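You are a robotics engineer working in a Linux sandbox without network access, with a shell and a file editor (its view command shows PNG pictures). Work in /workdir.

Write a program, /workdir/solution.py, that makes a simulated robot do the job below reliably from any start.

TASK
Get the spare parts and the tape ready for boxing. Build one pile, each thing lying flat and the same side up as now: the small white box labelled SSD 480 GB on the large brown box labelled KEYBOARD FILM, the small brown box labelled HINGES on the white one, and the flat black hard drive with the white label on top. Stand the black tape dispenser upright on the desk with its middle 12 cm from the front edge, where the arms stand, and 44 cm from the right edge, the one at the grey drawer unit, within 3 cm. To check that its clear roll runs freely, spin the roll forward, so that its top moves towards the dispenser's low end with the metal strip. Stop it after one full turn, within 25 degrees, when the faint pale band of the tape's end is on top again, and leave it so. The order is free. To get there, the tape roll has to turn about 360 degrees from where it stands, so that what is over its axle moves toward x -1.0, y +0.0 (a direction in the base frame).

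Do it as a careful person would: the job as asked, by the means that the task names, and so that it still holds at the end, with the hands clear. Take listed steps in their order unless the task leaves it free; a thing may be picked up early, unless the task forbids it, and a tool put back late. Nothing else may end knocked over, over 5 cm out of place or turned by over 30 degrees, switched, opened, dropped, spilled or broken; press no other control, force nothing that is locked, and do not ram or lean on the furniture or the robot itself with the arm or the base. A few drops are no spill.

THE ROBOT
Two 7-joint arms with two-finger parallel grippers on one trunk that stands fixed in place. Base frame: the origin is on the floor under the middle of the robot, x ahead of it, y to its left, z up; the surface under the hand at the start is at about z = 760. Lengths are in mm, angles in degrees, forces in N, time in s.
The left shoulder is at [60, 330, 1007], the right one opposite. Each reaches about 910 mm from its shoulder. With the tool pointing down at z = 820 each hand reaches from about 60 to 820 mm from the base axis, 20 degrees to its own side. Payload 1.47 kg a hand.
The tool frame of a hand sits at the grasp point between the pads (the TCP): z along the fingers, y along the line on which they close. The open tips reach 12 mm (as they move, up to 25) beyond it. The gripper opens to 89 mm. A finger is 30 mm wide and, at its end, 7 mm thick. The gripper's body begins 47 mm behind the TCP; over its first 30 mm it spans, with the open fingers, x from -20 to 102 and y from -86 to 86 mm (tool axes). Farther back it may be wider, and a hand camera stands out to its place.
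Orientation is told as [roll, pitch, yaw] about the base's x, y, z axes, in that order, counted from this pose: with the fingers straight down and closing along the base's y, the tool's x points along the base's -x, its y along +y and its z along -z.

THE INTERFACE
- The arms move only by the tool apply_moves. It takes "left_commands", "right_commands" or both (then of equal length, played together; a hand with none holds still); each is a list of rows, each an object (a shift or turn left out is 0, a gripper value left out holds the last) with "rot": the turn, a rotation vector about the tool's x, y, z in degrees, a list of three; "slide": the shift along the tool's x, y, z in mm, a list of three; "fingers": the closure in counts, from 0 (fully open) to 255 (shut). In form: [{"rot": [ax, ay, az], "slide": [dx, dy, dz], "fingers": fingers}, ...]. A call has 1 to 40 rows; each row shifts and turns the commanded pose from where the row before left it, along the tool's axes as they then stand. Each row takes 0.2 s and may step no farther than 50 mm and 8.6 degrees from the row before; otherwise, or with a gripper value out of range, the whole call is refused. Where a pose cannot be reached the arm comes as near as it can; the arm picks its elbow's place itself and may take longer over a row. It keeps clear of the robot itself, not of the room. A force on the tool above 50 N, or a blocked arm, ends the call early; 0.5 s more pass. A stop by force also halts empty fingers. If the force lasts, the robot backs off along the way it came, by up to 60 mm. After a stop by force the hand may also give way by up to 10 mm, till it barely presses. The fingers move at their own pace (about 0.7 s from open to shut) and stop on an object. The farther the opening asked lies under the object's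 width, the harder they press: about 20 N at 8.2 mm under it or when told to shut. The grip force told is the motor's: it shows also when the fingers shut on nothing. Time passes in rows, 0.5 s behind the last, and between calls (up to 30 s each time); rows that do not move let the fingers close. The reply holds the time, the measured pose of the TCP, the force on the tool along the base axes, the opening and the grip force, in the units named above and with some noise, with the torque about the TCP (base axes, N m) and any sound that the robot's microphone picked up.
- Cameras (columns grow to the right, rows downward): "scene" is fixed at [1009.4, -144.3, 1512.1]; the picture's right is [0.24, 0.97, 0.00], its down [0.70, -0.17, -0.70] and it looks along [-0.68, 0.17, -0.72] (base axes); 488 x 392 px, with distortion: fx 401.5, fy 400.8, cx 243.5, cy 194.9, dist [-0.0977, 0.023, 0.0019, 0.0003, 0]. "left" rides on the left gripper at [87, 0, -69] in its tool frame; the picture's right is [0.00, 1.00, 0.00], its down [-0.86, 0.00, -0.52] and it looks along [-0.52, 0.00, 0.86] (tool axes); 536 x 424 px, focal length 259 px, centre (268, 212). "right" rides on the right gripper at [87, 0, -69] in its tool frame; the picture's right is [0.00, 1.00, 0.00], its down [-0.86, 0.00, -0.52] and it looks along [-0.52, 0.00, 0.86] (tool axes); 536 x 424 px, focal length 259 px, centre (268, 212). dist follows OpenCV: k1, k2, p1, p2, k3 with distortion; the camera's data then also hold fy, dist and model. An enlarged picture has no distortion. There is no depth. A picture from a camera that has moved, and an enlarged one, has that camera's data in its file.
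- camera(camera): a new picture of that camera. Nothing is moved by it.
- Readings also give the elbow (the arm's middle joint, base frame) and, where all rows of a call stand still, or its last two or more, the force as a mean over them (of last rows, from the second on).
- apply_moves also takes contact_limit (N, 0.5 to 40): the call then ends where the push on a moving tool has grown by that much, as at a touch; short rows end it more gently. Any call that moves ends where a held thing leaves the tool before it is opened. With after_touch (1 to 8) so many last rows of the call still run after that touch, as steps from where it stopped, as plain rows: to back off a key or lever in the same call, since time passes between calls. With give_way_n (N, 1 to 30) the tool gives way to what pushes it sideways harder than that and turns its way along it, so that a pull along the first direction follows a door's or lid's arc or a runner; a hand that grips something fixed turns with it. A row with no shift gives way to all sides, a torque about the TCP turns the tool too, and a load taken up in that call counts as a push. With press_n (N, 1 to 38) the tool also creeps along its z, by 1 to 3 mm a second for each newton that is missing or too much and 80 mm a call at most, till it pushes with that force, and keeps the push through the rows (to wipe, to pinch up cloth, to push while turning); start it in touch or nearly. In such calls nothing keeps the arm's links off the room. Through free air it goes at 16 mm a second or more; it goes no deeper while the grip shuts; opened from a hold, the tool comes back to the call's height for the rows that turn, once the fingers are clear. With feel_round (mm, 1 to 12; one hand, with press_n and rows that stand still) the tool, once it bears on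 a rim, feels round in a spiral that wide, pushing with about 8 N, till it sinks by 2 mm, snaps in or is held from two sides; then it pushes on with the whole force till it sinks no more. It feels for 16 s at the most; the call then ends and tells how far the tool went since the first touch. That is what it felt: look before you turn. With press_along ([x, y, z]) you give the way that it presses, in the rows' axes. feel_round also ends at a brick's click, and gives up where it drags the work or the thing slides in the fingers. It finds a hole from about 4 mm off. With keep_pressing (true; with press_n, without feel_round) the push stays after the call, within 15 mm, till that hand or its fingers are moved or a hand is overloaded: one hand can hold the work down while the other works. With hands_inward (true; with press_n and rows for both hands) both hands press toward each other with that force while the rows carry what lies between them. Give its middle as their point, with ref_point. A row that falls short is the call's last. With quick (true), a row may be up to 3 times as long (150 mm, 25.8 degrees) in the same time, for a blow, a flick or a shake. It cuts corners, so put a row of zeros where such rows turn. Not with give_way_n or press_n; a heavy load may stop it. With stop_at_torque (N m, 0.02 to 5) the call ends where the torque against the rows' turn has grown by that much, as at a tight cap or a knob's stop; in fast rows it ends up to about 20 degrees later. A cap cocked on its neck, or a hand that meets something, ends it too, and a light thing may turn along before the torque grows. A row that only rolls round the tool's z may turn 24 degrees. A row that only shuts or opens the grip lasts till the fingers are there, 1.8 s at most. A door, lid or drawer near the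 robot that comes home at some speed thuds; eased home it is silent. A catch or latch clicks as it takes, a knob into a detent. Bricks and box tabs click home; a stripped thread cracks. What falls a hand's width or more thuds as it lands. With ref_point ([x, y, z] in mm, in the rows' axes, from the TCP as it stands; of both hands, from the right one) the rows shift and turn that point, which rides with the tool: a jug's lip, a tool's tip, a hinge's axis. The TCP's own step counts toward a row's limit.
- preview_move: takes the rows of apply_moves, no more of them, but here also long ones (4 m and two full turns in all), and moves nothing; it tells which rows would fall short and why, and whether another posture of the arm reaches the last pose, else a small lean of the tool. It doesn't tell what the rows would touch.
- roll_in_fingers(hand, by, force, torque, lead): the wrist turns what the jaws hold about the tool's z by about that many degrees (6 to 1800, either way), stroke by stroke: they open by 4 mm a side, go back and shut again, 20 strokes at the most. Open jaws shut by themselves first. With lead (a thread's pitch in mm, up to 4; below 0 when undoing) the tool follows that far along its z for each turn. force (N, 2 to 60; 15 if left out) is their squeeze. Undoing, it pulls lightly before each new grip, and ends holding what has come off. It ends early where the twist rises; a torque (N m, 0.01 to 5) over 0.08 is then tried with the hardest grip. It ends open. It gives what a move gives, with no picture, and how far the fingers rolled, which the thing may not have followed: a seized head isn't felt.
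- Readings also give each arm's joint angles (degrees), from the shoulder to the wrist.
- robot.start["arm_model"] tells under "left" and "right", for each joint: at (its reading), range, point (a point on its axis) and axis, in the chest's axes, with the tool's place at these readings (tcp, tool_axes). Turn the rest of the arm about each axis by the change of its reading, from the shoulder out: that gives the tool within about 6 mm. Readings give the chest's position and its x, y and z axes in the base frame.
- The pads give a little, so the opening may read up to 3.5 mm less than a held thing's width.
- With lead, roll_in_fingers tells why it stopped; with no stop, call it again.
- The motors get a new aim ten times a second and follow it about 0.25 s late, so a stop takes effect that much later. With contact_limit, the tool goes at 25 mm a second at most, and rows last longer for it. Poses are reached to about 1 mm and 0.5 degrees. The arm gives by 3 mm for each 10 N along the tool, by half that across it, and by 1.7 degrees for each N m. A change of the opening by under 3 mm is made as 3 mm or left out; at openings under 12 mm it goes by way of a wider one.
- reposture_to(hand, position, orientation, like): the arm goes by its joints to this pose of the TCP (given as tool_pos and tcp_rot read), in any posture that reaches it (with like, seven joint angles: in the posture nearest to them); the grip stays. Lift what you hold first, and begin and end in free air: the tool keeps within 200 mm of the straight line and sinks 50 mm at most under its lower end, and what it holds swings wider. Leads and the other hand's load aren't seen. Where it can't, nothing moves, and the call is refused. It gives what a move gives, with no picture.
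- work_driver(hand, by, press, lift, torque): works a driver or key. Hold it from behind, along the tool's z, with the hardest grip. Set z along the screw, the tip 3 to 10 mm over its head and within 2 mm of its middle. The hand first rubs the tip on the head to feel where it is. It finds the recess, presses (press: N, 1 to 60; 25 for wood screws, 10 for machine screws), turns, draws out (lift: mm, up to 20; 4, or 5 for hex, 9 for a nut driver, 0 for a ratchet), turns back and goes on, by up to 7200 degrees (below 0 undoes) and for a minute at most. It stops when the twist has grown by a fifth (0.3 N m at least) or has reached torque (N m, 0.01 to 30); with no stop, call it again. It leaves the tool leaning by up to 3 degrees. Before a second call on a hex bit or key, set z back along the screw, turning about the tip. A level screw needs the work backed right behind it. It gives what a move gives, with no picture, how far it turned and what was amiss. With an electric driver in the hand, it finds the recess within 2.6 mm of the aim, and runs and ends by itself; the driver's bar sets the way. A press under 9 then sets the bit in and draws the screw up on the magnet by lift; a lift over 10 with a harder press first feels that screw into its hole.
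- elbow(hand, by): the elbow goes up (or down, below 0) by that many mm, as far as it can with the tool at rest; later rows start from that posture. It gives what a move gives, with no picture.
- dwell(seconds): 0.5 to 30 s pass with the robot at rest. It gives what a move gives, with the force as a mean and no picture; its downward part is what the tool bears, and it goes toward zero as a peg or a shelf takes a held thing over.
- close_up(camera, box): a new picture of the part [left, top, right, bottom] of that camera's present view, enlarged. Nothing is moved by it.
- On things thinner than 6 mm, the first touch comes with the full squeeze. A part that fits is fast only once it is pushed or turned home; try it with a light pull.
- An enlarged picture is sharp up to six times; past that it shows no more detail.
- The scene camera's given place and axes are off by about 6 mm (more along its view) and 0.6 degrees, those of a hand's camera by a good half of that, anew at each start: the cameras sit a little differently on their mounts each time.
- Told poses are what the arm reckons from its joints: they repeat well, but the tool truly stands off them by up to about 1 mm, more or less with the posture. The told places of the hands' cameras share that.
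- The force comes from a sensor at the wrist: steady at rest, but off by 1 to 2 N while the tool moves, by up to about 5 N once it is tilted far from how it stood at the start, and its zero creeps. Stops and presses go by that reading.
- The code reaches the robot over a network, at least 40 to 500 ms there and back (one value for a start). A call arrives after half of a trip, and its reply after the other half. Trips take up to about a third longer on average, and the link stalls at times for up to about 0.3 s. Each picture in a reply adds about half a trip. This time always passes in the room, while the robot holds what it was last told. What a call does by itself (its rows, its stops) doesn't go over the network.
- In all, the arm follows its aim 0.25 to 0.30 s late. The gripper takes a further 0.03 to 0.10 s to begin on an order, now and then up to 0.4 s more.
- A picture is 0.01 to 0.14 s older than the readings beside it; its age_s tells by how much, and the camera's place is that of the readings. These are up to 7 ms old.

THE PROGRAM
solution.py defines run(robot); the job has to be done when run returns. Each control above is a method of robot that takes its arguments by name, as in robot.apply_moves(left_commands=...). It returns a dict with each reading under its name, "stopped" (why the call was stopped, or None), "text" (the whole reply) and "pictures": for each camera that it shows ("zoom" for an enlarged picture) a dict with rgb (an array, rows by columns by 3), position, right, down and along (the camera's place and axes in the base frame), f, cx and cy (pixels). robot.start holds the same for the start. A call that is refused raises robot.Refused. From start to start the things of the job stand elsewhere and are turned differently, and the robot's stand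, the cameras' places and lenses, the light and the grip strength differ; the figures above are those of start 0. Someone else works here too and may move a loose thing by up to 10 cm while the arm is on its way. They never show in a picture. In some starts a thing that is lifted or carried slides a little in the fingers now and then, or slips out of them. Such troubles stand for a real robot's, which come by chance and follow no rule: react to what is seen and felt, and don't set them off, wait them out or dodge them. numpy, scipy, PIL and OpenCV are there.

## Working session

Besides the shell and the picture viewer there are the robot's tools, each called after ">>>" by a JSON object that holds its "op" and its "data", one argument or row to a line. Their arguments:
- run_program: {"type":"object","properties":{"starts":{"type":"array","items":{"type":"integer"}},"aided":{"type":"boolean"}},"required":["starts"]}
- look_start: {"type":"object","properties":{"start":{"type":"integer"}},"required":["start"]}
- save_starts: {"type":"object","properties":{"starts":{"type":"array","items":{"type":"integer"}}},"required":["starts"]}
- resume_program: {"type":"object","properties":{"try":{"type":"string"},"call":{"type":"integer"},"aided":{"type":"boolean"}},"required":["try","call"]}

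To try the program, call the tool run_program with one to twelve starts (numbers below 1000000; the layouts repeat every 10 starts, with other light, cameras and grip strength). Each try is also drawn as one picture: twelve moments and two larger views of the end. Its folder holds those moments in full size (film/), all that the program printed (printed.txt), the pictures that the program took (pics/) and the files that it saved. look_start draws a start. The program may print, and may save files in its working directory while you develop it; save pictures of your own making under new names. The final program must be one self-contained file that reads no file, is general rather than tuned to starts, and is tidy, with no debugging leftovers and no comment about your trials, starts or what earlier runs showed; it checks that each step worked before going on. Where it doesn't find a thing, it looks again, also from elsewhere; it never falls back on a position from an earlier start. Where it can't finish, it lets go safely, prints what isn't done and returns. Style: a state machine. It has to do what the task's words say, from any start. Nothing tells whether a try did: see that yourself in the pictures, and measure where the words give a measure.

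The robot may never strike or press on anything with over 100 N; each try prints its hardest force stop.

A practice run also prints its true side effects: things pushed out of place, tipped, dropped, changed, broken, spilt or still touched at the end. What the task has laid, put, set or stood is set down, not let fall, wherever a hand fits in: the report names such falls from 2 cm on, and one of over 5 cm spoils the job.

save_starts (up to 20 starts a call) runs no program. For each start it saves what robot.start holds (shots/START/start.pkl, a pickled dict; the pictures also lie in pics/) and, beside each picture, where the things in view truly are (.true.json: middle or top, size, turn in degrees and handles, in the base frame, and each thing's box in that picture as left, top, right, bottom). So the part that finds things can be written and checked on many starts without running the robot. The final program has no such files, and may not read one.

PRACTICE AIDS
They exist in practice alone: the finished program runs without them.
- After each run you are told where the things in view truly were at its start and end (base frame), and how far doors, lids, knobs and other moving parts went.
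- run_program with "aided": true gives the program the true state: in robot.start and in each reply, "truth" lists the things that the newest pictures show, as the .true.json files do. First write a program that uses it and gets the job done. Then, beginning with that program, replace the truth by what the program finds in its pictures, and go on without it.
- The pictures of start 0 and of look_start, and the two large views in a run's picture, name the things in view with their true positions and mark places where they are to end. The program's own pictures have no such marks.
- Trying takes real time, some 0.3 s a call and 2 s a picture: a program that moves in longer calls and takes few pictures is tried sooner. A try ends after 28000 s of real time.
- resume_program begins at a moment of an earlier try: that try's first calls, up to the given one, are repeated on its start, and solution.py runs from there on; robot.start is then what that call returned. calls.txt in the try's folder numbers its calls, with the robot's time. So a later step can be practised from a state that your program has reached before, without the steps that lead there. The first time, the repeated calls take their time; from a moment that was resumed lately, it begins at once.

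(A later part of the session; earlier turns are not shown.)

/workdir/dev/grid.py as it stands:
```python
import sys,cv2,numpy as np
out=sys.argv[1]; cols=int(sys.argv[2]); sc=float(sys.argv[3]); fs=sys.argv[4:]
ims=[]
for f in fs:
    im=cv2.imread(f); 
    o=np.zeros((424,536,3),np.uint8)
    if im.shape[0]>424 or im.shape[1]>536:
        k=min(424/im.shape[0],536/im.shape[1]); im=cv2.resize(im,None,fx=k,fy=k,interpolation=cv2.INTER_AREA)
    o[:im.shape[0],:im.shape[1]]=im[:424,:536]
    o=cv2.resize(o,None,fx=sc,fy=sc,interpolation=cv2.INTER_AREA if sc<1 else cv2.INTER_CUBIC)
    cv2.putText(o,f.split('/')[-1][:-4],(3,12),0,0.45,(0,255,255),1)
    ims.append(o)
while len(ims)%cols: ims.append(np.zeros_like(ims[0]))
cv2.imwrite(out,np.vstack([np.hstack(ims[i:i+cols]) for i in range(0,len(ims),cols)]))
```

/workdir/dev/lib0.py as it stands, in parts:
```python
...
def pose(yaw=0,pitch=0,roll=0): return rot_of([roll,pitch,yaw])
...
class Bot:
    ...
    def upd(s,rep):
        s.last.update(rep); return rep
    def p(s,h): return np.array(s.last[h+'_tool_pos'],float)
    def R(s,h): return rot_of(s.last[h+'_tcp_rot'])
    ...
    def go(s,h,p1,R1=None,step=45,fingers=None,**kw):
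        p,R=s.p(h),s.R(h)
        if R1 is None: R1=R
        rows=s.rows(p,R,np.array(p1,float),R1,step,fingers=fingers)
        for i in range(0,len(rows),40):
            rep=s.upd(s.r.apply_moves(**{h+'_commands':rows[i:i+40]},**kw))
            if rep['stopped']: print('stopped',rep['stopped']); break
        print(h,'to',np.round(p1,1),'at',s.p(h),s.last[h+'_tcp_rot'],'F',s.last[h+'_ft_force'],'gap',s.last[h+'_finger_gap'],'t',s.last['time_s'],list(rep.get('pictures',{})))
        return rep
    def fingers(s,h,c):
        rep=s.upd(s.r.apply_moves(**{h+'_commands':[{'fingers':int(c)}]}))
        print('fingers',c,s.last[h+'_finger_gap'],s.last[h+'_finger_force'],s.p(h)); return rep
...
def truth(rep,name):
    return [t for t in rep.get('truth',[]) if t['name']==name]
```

```bash
cd /workdir; grep -E "^PV|  tip" runs/003_start9/printed.txt | cut -c1-900; ls runs/003_start9/pics | grep png | tr '\n' ' '; python3 dev/grid.py dev/g.png 3 1 $(ls runs/003_start9/pics/*.png | grep -v /000_)
```

```text
PV {'stopped': None, 'text': 'every row is in reach', 'every row is in reach': '', 'pictures': {}}
PV {'stopped': None, 'text': 'right hand would fall short: row 3 (row 3: the arm is stretched; short by 19.0 mm and 0.0 degrees; another posture of the arm reaches the last pose)', 'right hand would fall short': 'row 3 (row 3: the arm is stretched; short by 19.0 mm and 0.0 degrees; another posture of the arm reaches the last pose)', 'pictures': {}}
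PV {'stopped': None, 'text': 'right hand would fall short: row 2 (row 2: joint 7 at its end (1 is at the shoulder); short by 47.0 mm and 52.0 degrees; another posture of the arm reaches the last pose)', 'right hand would fall short': 'row 2 (row 2: joint 7 at its end (1 is at the shoulder); short by 47.0 mm and 52.0 degrees; another posture of the arm reaches the last pose)', 'pictures': {}}
PV {'stopped': None, 'text': 'right hand would fall short: row 1 (row 1: the arm would meet the other arm; short by 75.0 mm and 0.0 degrees; no clear posture reaches the last pose from here; it does with the tool turned by [30.0, 0.0, 0.0] degrees about the base axes)', 'right hand would fall short': 'row 1 (row 1: the arm would meet the other arm; short by 75.0 mm and 0.0 degrees; no clear posture reaches the last pose from here; it does with the tool turned by [30.0, 0.0, 0.0] degrees about the base axes)', 'pictures': {}}
  tip 0 88.8 [ 479.6 -420.4  772. ] [-0.1, 0.0, 0.1]
  tip 20 82.0 [ 480.6 -420.4  774.3] [-0.3, -0.2, 0.6]
  tip 40 75.1 [ 480.2 -419.4  777.1] [0.0, -0.1, 0.4]
  tip 60 68.0 [ 479.6 -420.7  778.5] [-0.1, -0.4, 0.3]
  tip 80 60.8 [ 480.2 -420.1  780.5] [-0.1, -0.4, 0.5]
  tip 120 46.8 [ 480.1 -419.7  782.8] [-0.2, -0.2, 0.5]
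  tip 180 25.9 [ 479.9 -419.6  784.5] [-0.2, -0.1, 0.4]
  tip 255 0.0 [ 479.8 -420.2  783.9] [-0.3, 0.2, 0.4]
000_left.png 000_right.png 000_scene.png 052_right.png 053_zoom.png 058_left.png 061_left.png 063_left.png 065_left.png 
```

View /workdir/dev/g.png

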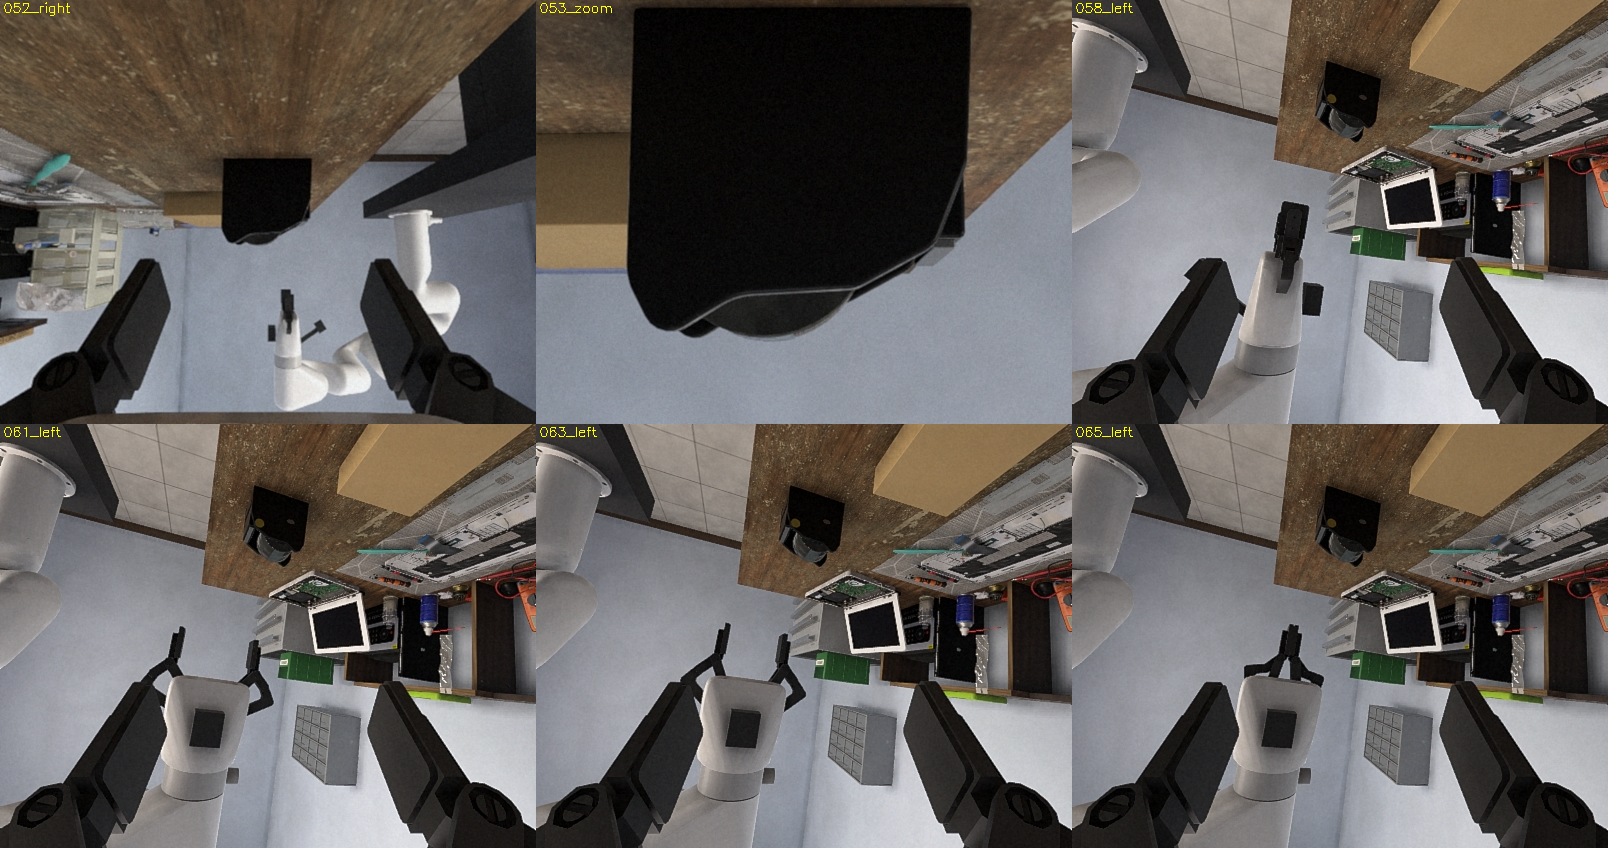

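```bash
cd /workdir; cat > dev/cam.py <<'E'
import json,numpy as np,cv2
def load(f):
    d=json.load(open(f[:-4]+'.json')); d={k:(np.array(v) if isinstance(v,list) else v) for k,v in d.items()}
    d['rgb']=cv2.imread(f)[:,:,::-1].copy(); return d
def ray(c,u,v): return c['along']+c['right']*(u-c['cx'])/c['f']+c['down']*(v-c['cy'])/c['f']
def hit(c,u,v,ax,val):
    r=ray(c,u,v); return c['position']+r*(val-c['position'][ax])/r[ax]
def proj(c,P):
    q=np.asarray(P,float)-c['position']; z=q@c['along']
    return np.stack([c['cx']+c['f']*(q@c['right'])/z,c['cy']+c['f']*(q@c['down'])/z],-1)
E
python3 - <<'E'
import sys; sys.path.insert(0,'/workdir/dev')
from cam import *
c=load('/workdir/runs/003_start9/pics/053_zoom.png')
o=np.array([522,-187,760])
for u,v in [(100,9),(435,9),(92,270),(103,308),(122,326),(140,329),(190,297),(215,292),(315,288),(375,262),(402,237),(430,165)]:
    print((u,v),np.round(hit(c,u,v,1,-187-37)-o,1))
for u,v in [(250,338),(200,330),(300,322),(415,262),(430,235),(428,170)]:
    print('roll',(u,v),np.round(hit(c,u,v,1,-187-24)-o,1))
# triangulate
def tri(obs):
    A=np.zeros((3,3));b=np.zeros(3)
    for c,u,v in obs:
        r=ray(c,u,v);r/=np.linalg.norm(r);M=np.eye(3)-np.outer(r,r);A+=M;b+=M@c['position']
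    return np.round(np.linalg.solve(A,b)-o,1)
L=lambda n:load(f'/workdir/runs/002_start9/pics/{n}_zoom.png')
a,b,d,e,g=L('002'),L('004'),L('006'),L('009'),L('014')
print('strip back L',tri([(a,165,35),(b,160,8),(d,143,67),(e,378,56)]))
print('strip back R',tri([(a,363,35),(b,372,8),(d,375,67),(e,471,178)]))
print('strip front L',tri([(a,165,11),(d,143,44),(e,393,47)]))
print('strip front R',tri([(a,363,11),(d,375,44),(e,484,169)]))
print('band front L',tri([(a,180,220),(b,166,165),(d,172,256),(e,246,211)]))
print('band front R',tri([(a,350,220),(b,365,165),(d,352,256),(e,332,289)]))
print('band back L',tri([(a,183,280),(b,167,253),(e,183,236)]))
print('band back R',tri([(a,346,280),(b,364,253),(d,347,286)]))
print('horn L',tri([(a,155,333),(b,135,358),(d,155,316)]))
print('horn R',tri([(a,374,333),(b,396,358),(d,372,316)]))
E
cat > dev/e3.py <<'E'
def run(robot):
    b=Bot(robot)
    roll=np.array(truth(robot.start,'tape roll')[0]['centre'])
    h='right'
    def ang():
        r=robot.camera(camera=h); t=truth(r,'tape roll'); d=truth(r,'tape dispenser')
        print('   ANGLE',t and t[0]['now'],d and (d[0]['centre'],d[0]['yaw'],d[0]['tilt']))
    b.go(h,roll+[0,0,120],pose(0)); b.fingers(h,255)
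    for k in range(6):
        x0,x1=12,-12
        b.go(h,roll+[x0,0,33+24+8])
        r=b.go(h,roll+[x0,0,33+24-8],step=1.5,contact_limit=2)
        b.upd(robot.dwell(seconds=0.5)); print('  touch',b.p(h)-roll,b.last[h+'_ft_force'])
        ang()
        rows=[{'slide':[(x0-x1)/6,0,0]}]*6
        if k<3: r=b.upd(robot.apply_moves(right_commands=rows,press_n=[3,5,8][k]))
        else:
            b.go(h,b.p(h)-[0,0,1.0*(k-2)])
            r=b.upd(robot.apply_moves(right_commands=rows))
        print('  end',r['stopped'],b.p(h)-roll,b.last[h+'_ft_force'],b.last['time_s'])
        ang()
        b.go(h,b.p(h)+[0,0,10])
        ang()
        robot.dwell(seconds=2); ang()
E
cat dev/lib0.py dev/e3.py > solution.py
```

```text
(100, 9) [ 51.4 -37.    1.4]
(435, 9) [-51.8 -37.    1.6]
(92, 270) [ 51.6 -37.   82. ]
(103, 308) [ 48.1 -37.   93.2]
(122, 326) [ 42.4 -37.   98.5]
(140, 329) [ 37.1 -37.   99.4]
(190, 297) [ 22.6 -37.   90. ]
(215, 292) [ 15.2 -37.   88.5]
(315, 288) [-14.2 -37.   87.4]
(375, 262) [-32.  -37.   79.7]
(402, 237) [-40.2 -37.   72.3]
(430, 165) [-49.  -37.   50.5]
roll (250, 338) [  5.2 -24.  101.6]
roll (200, 330) [ 20.5 -24.   99.2]
roll (300, 322) [-10.1 -24.   96.8]
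roll (415, 262) [-45.7 -24.   78.4]
roll (430, 235) [-50.6 -24.   70. ]
roll (428, 170) [-50.5 -24.   49.4]
strip back L [-41.6 -29.1  74.1]
strip back R [-42.1  25.6  74.7]
strip front L [-46.5 -28.4  71.9]
strip front R [-47.8  24.7  73.7]
band front L [  1.2 -24.7 100.4]
band front R [ 2.  21.6 99.3]
band back L [ 21.7 -24.5 100.1]
band back R [22.2 21.9 97.7]
horn L [ 47.  -35.   93.8]
horn R [46.9 31.4 94. ]
```

>>> {"op": "run_program", "data": {
  "starts": [9],
  "aided": true
}}

```text
start 9: the program ran to its end; ended at 70 s after 65 calls; force stops 0; side effects: none; picture: runs/004_start9/film.png
truly, at the start (base frame, mm): tape roll middle [534.0, -187.0, 828.0], turned to -0.0 degrees (shut 0.0, open 360.0); spares box middle [649.0, 316.0, 771.0], turned 91.0 degrees; spares box middle [642.0, 43.0, 782.0], turned 93.0 degrees; spares box middle [537.0, 378.0, 780.0], turned 25.0 degrees; hard drive middle [492.0, 53.0, 764.0], turned 172.0 degrees; tape dispenser middle [522.0, -187.0, 810.0], turned -90.0 degrees; bare desk edge top [525.0, -40.0, 760.0], turned -90.0 degrees; old toothbrush middle [810.0, -193.0, 773.0], turned 37.0 degrees; touchpad bracket middle [798.0, 2.0, 762.0], turned -94.0 degrees; keyboard ribbon middle [868.0, -135.0, 772.0], its own corners [[818.0, -122.0, 765.0], [818.0, -146.0, 769.0], [918.0, -149.0, 770.0], [920.0, -125.0, 770.0]], 100% lying open
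truly, at the end (base frame, mm): tape roll middle [510.0, -252.0, 828.0], turned to -3.7 degrees (shut 0.0, open 360.0); spares box middle [649.0, 316.0, 771.0], turned 91.0 degrees; spares box middle [642.0, 43.0, 782.0], turned 93.0 degrees; spares box middle [537.0, 378.0, 780.0], turned 25.0 degrees; hard drive middle [492.0, 53.0, 764.0], turned 172.0 degrees; tape dispenser middle [499.0, -254.0, 810.0], turned -79.0 degrees; bare desk edge top [525.0, -40.0, 760.0], turned -90.0 degrees; old toothbrush middle [810.0, -193.0, 773.0], turned 37.0 degrees; touchpad bracket middle [798.0, 2.0, 762.0], turned -94.0 degrees; laptop fan middle [749.0, -448.0, 772.0], turned to -0.0 degrees (shut 0.0, open 360.0); keyboard ribbon middle [868.0, -135.0, 772.0], its own corners [[818.0, -122.0, 765.0], [818.0, -146.0, 769.0], [918.0, -149.0, 770.0], [920.0, -125.0, 770.0]], 100% lying open; red precision screwdriver middle [891.0, -271.0, 769.0], turned 86.0 degrees; woven work mat middle [923.0, -150.0, 761.0], turned -92.0 degrees; laptop top case middle [933.0, -121.0, 768.0], turned -93.0 degrees; opened laptop middle [767.0, -543.0, 769.0], turned -100.0 degrees
truly, parts that move: tape roll turns from 0 (shut) to 360 (open) degrees: -0 at the start, -3.7 to -0 on the way, -3.7 at the end; laptop fan turns from 0 (shut) to 360 (open) degrees: -0 at the start, -0 to -0 on the way, -0 at the end
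   0.2  28.2] [-0.1, 0.0, 0.3] 31.4
   ANGLE -3.7 ([499.0, -254.0, 810.0], -79.0, 0)
right to [ 520.3 -186.8  866.2] at [ 521.2 -187.2  866.5] [0.0, 0.1, 0.0] F [0.0, 0.0, 0.0] gap 0.0 t 32.4 []
   ANGLE -3.7 ([499.0, -254.0, 810.0], -79.0, 0)
   ANGLE -3.7 ([499.0, -254.0, 810.0], -79.0, 0)
right to [ 546. -187.  893.] at [ 545.4 -186.6  892.5] [0.0, 0.2, -0.1] F [-0.3, 0.1, -0.1] gap 0.0 t 36.1 []
right to [ 546. -187.  877.] at [ 546.8 -186.3  877.5] [0.0, 0.1, 0.0] F [-0.1, -0.2, 0.1] gap 0.0 t 39.0 []
  touch [12.8  0.5 49.6] [-0.1, -0.1, 0.2]
   ANGLE -3.7 ([499.0, -254.0, 810.0], -79.0, 0)
right to [ 546.8 -186.5  876.6] at [ 547.  -186.7  876.5] [0.0, 0.1, 0.0] F [-0.3, -0.2, 0.2] gap 0.0 t 41.0 []
  end None [-11.    0.   48.4] [-0.1, 0.0, 0.3] 42.9
   ANGLE -3.7 ([499.0, -254.0, 810.0], -79.0, 0)
right to [ 523.  -187.   886.4] at [ 522.4 -186.9  886.4] [0.0, 0.1, 0.0] F [-0.3, -0.1, 0.0] gap 0.0 t 43.9 []
   ANGLE -3.7 ([499.0, -254.0, 810.0], -79.0, 0)
   ANGLE -3.7 ([499.0, -254.0, 810.0], -79.0, 0)
right to [ 546. -187.  893.] at [ 547.1 -187.1  893.1] [0.0, 0.2, -0.1] F [-0.4, -0.1, 0.1] gap 0.0 t 47.6 []
right to [ 546. -187.  877.] at [ 545.6 -186.8  876.1] [0.0, 0.1, 0.0] F [-0.2, -0.1, 0.3] gap 0.0 t 50.5 []
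  touch [11.6  0.2 48.3] [-0.3, -0.2, 0.4]
   ANGLE -3.7 ([499.0, -254.0, 810.0], -79.0, 0)
right to [ 545.6 -186.8  874.3] at [ 545.7 -186.6  874.3] [0.0, 0.1, 0.0] F [-0.1, -0.2, 0.3] gap 0.0 t 52.5 []
  end None [-12.5   0.5  46.1] [-0.1, 0.0, 0.3] 54.4
   ANGLE -3.7 ([499.0, -254.0, 810.0], -79.0, 0)
right to [ 521.5 -186.5  884.1] at [ 521.6 -186.6  884.9] [0.0, 0.1, 0.0] F [-0.1, -0.2, -0.1] gap 0.0 t 55.4 []
   ANGLE -3.7 ([499.0, -254.0, 810.0], -79.0, 0)
   ANGLE -3.7 ([499.0, -254.0, 810.0], -79.0, 0)
right to [ 546. -187.  893.] at [ 545.9 -187.7  892.7] [0.0, 0.2, -0.1] F [-0.2, -0.1, 0.1] gap 0.0 t 59.1 []
right to [ 546. -187.  877.] at [ 545.7 -185.9  877.1] [0.0, 0.1, 0.0] F [-0.4, -0.1, 0.1] gap 0.0 t 62.0 []
  touch [11.8  1.1 49.4] [-0.3, -0.3, 0.1]
   ANGLE -3.7 ([499.0, -254.0, 810.0], -79.0, 0)
right to [ 545.8 -185.9  874.4] at [ 545.9 -186.   874.3] [0.0, 0.1, 0.0] F [-0.2, -0.2, 0.3] gap 0.0 t 64.0 []
  end None [-12.1   0.6  46.5] [-0.6, -0.3, 0.1] 65.9
   ANGLE -3.7 ([499.0, -254.0, 810.0], -79.0, 0)
right to [ 521.9 -186.4  884.5] at [ 521.5 -186.7  884.1] [0.0, 0.1, 0.0] F [-0.4, -0.2, 0.1] gap 0.0 t 66.9 []
   ANGLE -3.7 ([499.0, -254.0, 810.0], -79.0, 0)
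   ANGLE -3.7 ([499.0, -254.0, 810.0], -79.0, 0)
```

```bash
cd /workdir; cat $(ls -d runs/* | tail -1)/printed.txt | grep -v ^stopped | cut -c1-150
```

```text
right to [ 534. -187.  948.] at [ 534.7 -186.5  948.3] [0.1, 0.2, 0.0] F [-0.1, 0.5, 0.3] gap 88.8 t 1.0 []
fingers 255 0.0 19.3 [ 534.  -186.8  947.8]
right to [ 546. -187.  893.] at [ 546.2 -186.9  893.7] [0.0, 0.1, 0.0] F [0.0, -0.2, 0.1] gap 0.0 t 3.7 []
right to [ 546. -187.  877.] at [ 545.7 -187.5  876.4] [0.0, 0.1, 0.0] F [-0.3, -0.1, 0.0] gap 0.0 t 6.7 []
  touch [11.8 -0.5 48.7] [-0.2, -0.1, 0.2]
   ANGLE -3.7 ([499.0, -254.0, 810.0], -79.0, 0)
  end None [-11.9  -0.1  40.9] [-0.1, 0.0, -0.1] 9.8
   ANGLE -3.7 ([499.0, -254.0, 810.0], -79.0, 0)
right to [ 522.1 -187.1  878.9] at [ 521.4 -187.4  878.3] [0.0, 0.1, 0.0] F [-0.2, 0.0, 0.0] gap 0.0 t 10.8 []
   ANGLE -3.7 ([499.0, -254.0, 810.0], -79.0, 0)
   ANGLE -3.7 ([499.0, -254.0, 810.0], -79.0, 0)
right to [ 546. -187.  893.] at [ 546.5 -186.7  892.6] [0.0, 0.2, -0.1] F [0.0, 0.0, -0.2] gap 0.0 t 14.6 []
right to [ 546. -187.  877.] at [ 546.1 -186.4  877.5] [0.0, 0.1, 0.0] F [-0.1, -0.2, 0.0] gap 0.0 t 17.4 []
  touch [12.2  0.6 49.8] [-0.2, -0.1, 0.2]
   ANGLE -3.7 ([499.0, -254.0, 810.0], -79.0, 0)
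  end None [-11.3   1.   37. ] [-0.1, -0.1, 0.1] 20.5
   ANGLE -3.7 ([499.0, -254.0, 810.0], -79.0, 0)
right to [ 522.7 -186.   875. ] at [ 522.  -186.7  874.8] [0.0, 0.1, 0.0] F [-0.2, 0.0, 0.0] gap 0.0 t 21.5 []
   ANGLE -3.7 ([499.0, -254.0, 810.0], -79.0, 0)
   ANGLE -3.7 ([499.0, -254.0, 810.0], -79.0, 0)
right to [ 546. -187.  893.] at [ 546.7 -187.4  893.7] [0.0, 0.1, -0.1] F [-0.2, -0.1, 0.0] gap 0.0 t 25.2 []
right to [ 546. -187.  877.] at [ 545.4 -186.9  876.8] [0.0, 0.1, 0.0] F [-0.1, 0.1, 0.0] gap 0.0 t 28.3 []
  touch [11.2  0.1 48.7] [-0.2, 0.0, -0.1]
   ANGLE -3.7 ([499.0, -254.0, 810.0], -79.0, 0)
  end None [-13.7   0.2  28.2] [-0.1, 0.0, 0.3] 31.4
   ANGLE -3.7 ([499.0, -254.0, 810.0], -79.0, 0)
right to [ 520.3 -186.8  866.2] at [ 521.2 -187.2  866.5] [0.0, 0.1, 0.0] F [0.0, 0.0, 0.0] gap 0.0 t 32.4 []
   ANGLE -3.7 ([499.0, -254.0, 810.0], -79.0, 0)
   ANGLE -3.7 ([499.0, -254.0, 810.0], -79.0, 0)
right to [ 546. -187.  893.] at [ 545.4 -186.6  892.5] [0.0, 0.2, -0.1] F [-0.3, 0.1, -0.1] gap 0.0 t 36.1 []
right to [ 546. -187.  877.] at [ 546.8 -186.3  877.5] [0.0, 0.1, 0.0] F [-0.1, -0.2, 0.1] gap 0.0 t 39.0 []
  touch [12.8  0.5 49.6] [-0.1, -0.1, 0.2]
   ANGLE -3.7 ([499.0, -254.0, 810.0], -79.0, 0)
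right to [ 546.8 -186.5  876.6] at [ 547.  -186.7  876.5] [0.0, 0.1, 0.0] F [-0.3, -0.2, 0.2] gap 0.0 t 41.0 []
  end None [-11.    0.   48.4] [-0.1, 0.0, 0.3] 42.9
   ANGLE -3.7 ([499.0, -254.0, 810.0], -79.0, 0)
right to [ 523.  -187.   886.4] at [ 522.4 -186.9  886.4] [0.0, 0.1, 0.0] F [-0.3, -0.1, 0.0] gap 0.0 t 43.9 []
   ANGLE -3.7 ([499.0, -254.0, 810.0], -79.0, 0)
   ANGLE -3.7 ([499.0, -254.0, 810.0], -79.0, 0)
right to [ 546. -187.  893.] at [ 547.1 -187.1  893.1] [0.0, 0.2, -0.1] F [-0.4, -0.1, 0.1] gap 0.0 t 47.6 []
right to [ 546. -187.  877.] at [ 545.6 -186.8  876.1] [0.0, 0.1, 0.0] F [-0.2, -0.1, 0.3] gap 0.0 t 50.5 []
  touch [11.6  0.2 48.3] [-0.3, -0.2, 0.4]
   ANGLE -3.7 ([499.0, -254.0, 810.0], -79.0, 0)
right to [ 545.6 -186.8  874.3] at [ 545.7 -186.6  874.3] [0.0, 0.1, 0.0] F [-0.1, -0.2, 0.3] gap 0.0 t 52.5 []
  end None [-12.5   0.5  46.1] [-0.1, 0.0, 0.3] 54.4
   ANGLE -3.7 ([499.0, -254.0, 810.0], -79.0, 0)
right to [ 521.5 -186.5  884.1] at [ 521.6 -186.6  884.9] [0.0, 0.1, 0.0] F [-0.1, -0.2, -0.1] gap 0.0 t 55.4 []
   ANGLE -3.7 ([499.0, -254.0, 810.0], -79.0, 0)
   ANGLE -3.7 ([499.0, -254.0, 810.0], -79.0, 0)
right to [ 546. -187.  893.] at [ 545.9 -187.7  892.7] [0.0, 0.2, -0.1] F [-0.2, -0.1, 0.1] gap 0.0 t 59.1 []
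right to [ 546. -187.  877.] at [ 545.7 -185.9  877.1] [0.0, 0.1, 0.0] F [-0.4, -0.1, 0.1] gap 0.0 t 62.0 []
  touch [11.8  1.1 49.4] [-0.3, -0.3, 0.1]
   ANGLE -3.7 ([499.0, -254.0, 810.0], -79.0, 0)
right to [ 545.8 -185.9  874.4] at [ 545.9 -186.   874.3] [0.0, 0.1, 0.0] F [-0.2, -0.2, 0.3] gap 0.0 t 64.0 []
  end None [-12.1   0.6  46.5] [-0.6, -0.3, 0.1] 65.9
   ANGLE -3.7 ([499.0, -254.0, 810.0], -79.0, 0)
right to [ 521.9 -186.4  884.5] at [ 521.5 -186.7  884.1] [0.0, 0.1, 0.0] F [-0.4, -0.2, 0.1] gap 0.0 t 66.9 []
   ANGLE -3.7 ([499.0, -254.0, 810.0], -79.0, 0)
   ANGLE -3.7 ([499.0, -254.0, 810.0], -79.0, 0)
```

```bash
cd /workdir; cat > dev/e3.py <<'E'
def run(robot):
    b=Bot(robot)
    roll=np.array(truth(robot.start,'tape roll')[0]['centre'])
    h='right'
    import builtins
    log=open('log.txt','w')
    def ang(tag):
        r=robot.camera(camera=h); t=truth(r,'tape roll'); d=truth(r,'tape dispenser')
        print('#',tag,t and t[0]['now'],d and (d[0]['centre'],d[0]['yaw']),np.round(b.p(h)-roll,1),b.last[h+'_ft_force'],b.last['time_s'])
        return np.array(t[0]['centre']),d[0]['yaw']+90
    b.go(h,roll+[0,0,120],pose(0)); b.fingers(h,255)
    roll,yaw=ang('first')
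    u=np.array([np.cos(np.radians(yaw)),np.sin(np.radians(yaw)),0]); Z=np.array([0,0,1.])
    b.go(h,roll+[0,0,100],pose(yaw))
    for k in range(6):
        x0,x1=12,-12
        b.go(h,roll+x0*u+Z*(33+24+6))
        r=b.go(h,roll+x0*u+Z*(33+24-8),step=1.5,contact_limit=2)
        b.upd(robot.dwell(seconds=0.5)); ang('touch')
        rows=[{'slide':[(x0-x1)/6,0,0]}]*6
        if k<3: r=b.upd(robot.apply_moves(right_commands=rows,press_n=[2,4,6][k]))
        else:
            b.go(h,b.p(h)-[0,0,1.0*(k-2)])
            r=b.upd(robot.apply_moves(right_commands=rows))
        ang('end')
        b.go(h,b.p(h)+[0,0,10])
        ang('lifted')
        robot.dwell(seconds=2); ang('later')
E
cat dev/lib0.py dev/e3.py | sed "s/^        print(h,'to'/        0 and print(h,'to'/; s/print('stopped',rep\['stopped'\]); //" > solution.py
```

```text
(no output)
```

>>> {"op": "run_program", "data": {
  "starts": [9],
  "aided": true
}}

```text
start 9: the program ran to its end; ended at 66 s after 67 calls; force stops 0; side effects: none; picture: runs/005_start9/film.png
truly, at the start (base frame, mm): tape roll middle [534.0, -187.0, 828.0], turned to -0.0 degrees (shut 0.0, open 360.0); spares box middle [649.0, 316.0, 771.0], turned 91.0 degrees; spares box middle [642.0, 43.0, 782.0], turned 93.0 degrees; spares box middle [537.0, 378.0, 780.0], turned 25.0 degrees; hard drive middle [492.0, 53.0, 764.0], turned 172.0 degrees; tape dispenser middle [522.0, -187.0, 810.0], turned -90.0 degrees; bare desk edge top [525.0, -40.0, 760.0], turned -90.0 degrees; old toothbrush middle [810.0, -193.0, 773.0], turned 37.0 degrees; touchpad bracket middle [798.0, 2.0, 762.0], turned -94.0 degrees; keyboard ribbon middle [868.0, -135.0, 772.0], its own corners [[818.0, -122.0, 765.0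], [818.0, -146.0, 769.0], [918.0, -149.0, 770.0], [920.0, -125.0, 770.0]], 100% lying open
truly, at the end (base frame, mm): tape roll middle [534.0, -187.0, 828.0], turned to 242.5 degrees (shut 0.0, open 360.0); spares box middle [649.0, 316.0, 771.0], turned 91.0 degrees; spares box middle [642.0, 43.0, 782.0], turned 93.0 degrees; spares box middle [537.0, 378.0, 780.0], turned 25.0 degrees; hard drive middle [492.0, 53.0, 764.0], turned 172.0 degrees; tape dispenser middle [522.0, -187.0, 810.0], turned -90.0 degrees; bare desk edge top [525.0, -40.0, 760.0], turned -90.0 degrees; old toothbrush middle [810.0, -193.0, 773.0], turned 37.0 degrees; touchpad bracket middle [798.0, 2.0, 762.0], turned -94.0 degrees; laptop fan middle [749.0, -448.0, 772.0], turned to -0.0 degrees (shut 0.0, open 360.0); keyboard ribbon middle [868.0, -135.0, 772.0], its own corners [[818.0, -122.0, 765.0], [818.0, -146.0, 769.0], [918.0, -149.0, 770.0], [920.0, -125.0, 770.0]], 100% lying open; red precision screwdriver middle [891.0, -271.0, 769.0], turned 86.0 degrees; woven work mat middle [923.0, -150.0, 761.0], turned -92.0 degrees; laptop top case middle [933.0, -121.0, 768.0], turned -93.0 degrees; opened laptop middle [767.0, -543.0, 769.0], turned -100.0 degrees
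truly, parts that move: tape roll turns from 0 (shut) to 360 (open) degrees: -0 at the start, -0.7 to 242.5 on the way, 242.5 at the end; laptop fan turns from 0 (shut) to 360 (open) degrees: -0 at the start, -0 to -0 on the way, -0 at the end
fingers 255 0.0 20.1 [ 533.4 -186.4  947.7]
# first -0.0 ([522.0, -187.0, 810.0], -90.0) [ -0.6   0.6 119.7] [-0.1, -0.1, -0.1] 4.0
# touch -0.5 ([522.0, -187.0, 810.0], -90.0) [13.  -0.5 57.7] [0.0, 0.0, 0.1] 9.2
# end 40.1 ([522.0, -187.0, 810.0], -90.0) [-11.4  -0.4  57.4] [0.0, -0.8, 2.1] 11.2
# lifted 41.2 ([522.0, -187.0, 810.0], -90.0) [-12.1  -0.4  66.1] [-0.1, 0.1, 0.1] 12.2
# later 41.2 ([522.0, -187.0, 810.0], -90.0) [-12.1  -0.4  66.1] [-0.1, 0.1, 0.1] 12.2
# touch 40.7 ([522.0, -187.0, 810.0], -90.0) [12.9  0.  57.4] [-0.2, -0.1, 0.3] 19.0
# end 81.0 ([522.0, -187.0, 810.0], -90.0) [-11.4  -0.3  57.1] [-0.5, -0.9, 3.7] 21.0
# lifted 82.3 ([522.0, -187.0, 810.0], -90.0) [-12.1  -0.1  64.3] [0.0, 0.1, -0.1] 21.9
# later 82.3 ([522.0, -187.0, 810.0], -90.0) [-12.1  -0.1  64.3] [0.0, 0.1, -0.1] 21.9
# touch 82.2 ([522.0, -187.0, 810.0], -90.0) [12.2 -0.2 57.1] [-0.2, 0.0, 0.2] 28.6
# end 119.1 ([522.0, -187.0, 810.0], -90.0) [-9.4 -0.3 57.1] [0.7, -0.7, 5.2] 30.6
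# lifted 119.5 ([522.0, -187.0, 810.0], -90.0) [-11.9  -0.2  62.9] [-0.1, -0.1, -0.2] 31.6
# later 119.5 ([522.0, -187.0, 810.0], -90.0) [-11.9  -0.2  62.9] [-0.1, -0.1, -0.2] 31.6
# touch 119.1 ([522.0, -187.0, 810.0], -90.0) [12.5 -0.1 57.4] [-0.3, -0.3, 0.4] 38.4
# end 160.9 ([522.0, -187.0, 810.0], -90.0) [-12.3  -0.1  57.3] [0.0, 0.0, 2.8] 41.2
# lifted 162.3 ([522.0, -187.0, 810.0], -90.0) [-12.3  -0.3  66.4] [-0.2, -0.1, 0.0] 42.2
# later 162.3 ([522.0, -187.0, 810.0], -90.0) [-12.3  -0.3  66.4] [-0.2, -0.1, 0.0] 42.2
# touch 160.6 ([522.0, -187.0, 810.0], -90.0) [12.5  0.2 57.7] [-0.2, -0.1, 0.3] 48.9
# end 201.1 ([522.0, -187.0, 810.0], -90.0) [-11.4   0.1  57.2] [-0.1, -0.1, 3.1] 51.8
# lifted 201.7 ([522.0, -187.0, 810.0], -90.0) [-12.    0.1  65.1] [-0.3, 0.0, -0.2] 52.8
# later 201.7 ([522.0, -187.0, 810.0], -90.0) [-12.    0.1  65.1] [-0.3, 0.0, -0.2] 52.8
# touch 201.5 ([522.0, -187.0, 810.0], -90.0) [11.7  0.3 57.9] [-0.4, 0.1, 0.6] 59.4
# end 240.9 ([522.0, -187.0, 810.0], -90.0) [-11.7   0.6  57.3] [-0.6, -0.9, 4.2] 62.2
# lifted 242.5 ([522.0, -187.0, 810.0], -90.0) [-12.1   0.5  64.3] [-0.3, -0.3, 0.2] 63.2
# later 242.5 ([522.0, -187.0, 810.0], -90.0) [-12.1   0.5  64.3] [-0.3, -0.3, 0.2] 63.2
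```

```bash
cd /workdir
cat > dev/e4.py <<'E'
SH={'left':np.array([60,330.]),'right':np.array([60,-330.])}
def az(h,p): d=np.array(p[:2])-SH[h]; return math.degrees(math.atan2(d[1],d[0]))
def move(b,h,p1,yaw,lean=0):
    p0=b.p(h); R=b.R(h); y0=math.degrees(math.atan2(-R[0,1],R[1,1])); l0=b.last[h+'_tcp_rot'][1]
    q7=b.last[h+'_joint angles'][6]; est=180+(q7 if h=='left' else -q7)
    ps0=est+((y0-az(h,p0)-est+180)%360-180); y0=ps0+az(h,p0)
    y1=(yaw-az(h,p1))%360+az(h,p1); p1=np.array(p1,float)
    n=max(1,math.ceil(np.linalg.norm(p1-p0)/45),math.ceil(math.hypot(y1-y0,lean-l0)/8))
    rows=[];p=p0
    for i in range(1,n+1):
        t=i/n; pn=p0+(p1-p0)*t; Rn=pose(y0+(y1-y0)*t,l0+(lean-l0)*t)
        rows.append({'rot':Rot.from_matrix(R.T@Rn).as_rotvec(degrees=True).tolist(),'slide':(R.T@(pn-p)).tolist()}); p,R=pn,Rn
    for i in range(0,n,40): rep=b.upd(b.r.apply_moves(**{h+'_commands':rows[i:i+40]}))
    e=np.linalg.norm(b.p(h)-p1)
    if e>3 or rep['stopped']: print('SHORT',h,p1,yaw,e,rep['stopped'],b.last[h+'_joint angles'])
def run(robot):
    b=Bot(robot); views=[]
    def shot(h,tag,box=None):
        r=robot.camera(camera=h) if box is None else robot.close_up(camera=h,box=box)
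        views.append(dict(tag=tag,hand=h,pic=r['pictures'][h if box is None else 'zoom'],p=b.p(h),R=b.R(h),gap=b.last[h+'_finger_gap'],truth=r.get('truth')))
        return r
    for h in SH: views.append(dict(tag='start',hand=h,pic=robot.start['pictures'][h],p=b.p(h),R=b.R(h),gap=88.8,truth=robot.start['truth']))
    T={}
    def note(r):
        for t in r['truth']: T[(t['name'],tuple(t.get('size',[0]))[0])]=t
    move(b,'right',[380,-560,1080],270); note(shot('right','survey'))
    for p,yaw in (([520,100,1080],270),([600,200,1080],180),([520,300,1000],120),([500,330,1080],90)):
        move(b,'left',p,yaw); note(shot('left','survey'))
    def hover(h,keys):
        for k in keys:
            t=T[k]; c=np.array(t['centre']); top=t['foot_top_z'][1]
            yaw=t['yaw']+(90 if t['size'][0]<t['size'][1] else 0)
            if not 90<=(yaw-az(h,c))%360<270: yaw+=180
            d=c[:2]-SH[h]; n=np.linalg.norm(d); xy=SH[h]+d*min(1,665/n)
            move(b,h,[*xy,max(top+120,930)],yaw); note(shot(h,'hover %s %d'%k))
            if k[0]=='tape dispenser': shot(h,'band',[188,150,348,276])
    hover('left',[('spares box',120),('spares box',90),('spares box',200)])
    move(b,'left',[380,520,1080],270)
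    for p,yaw in (([520,-100,1080],90),([600,-200,1080],180),([520,-300,1000],240),([500,-560,1080],270)):
        move(b,'right',p,yaw); note(shot('right','survey'))
    hover('right',[('hard drive',70),('tape dispenser',74)])
    pickle.dump(views,open('views.pkl','wb'))
E
cat dev/lib0.py dev/e4.py > solution.py
```

```text
(no output)
```

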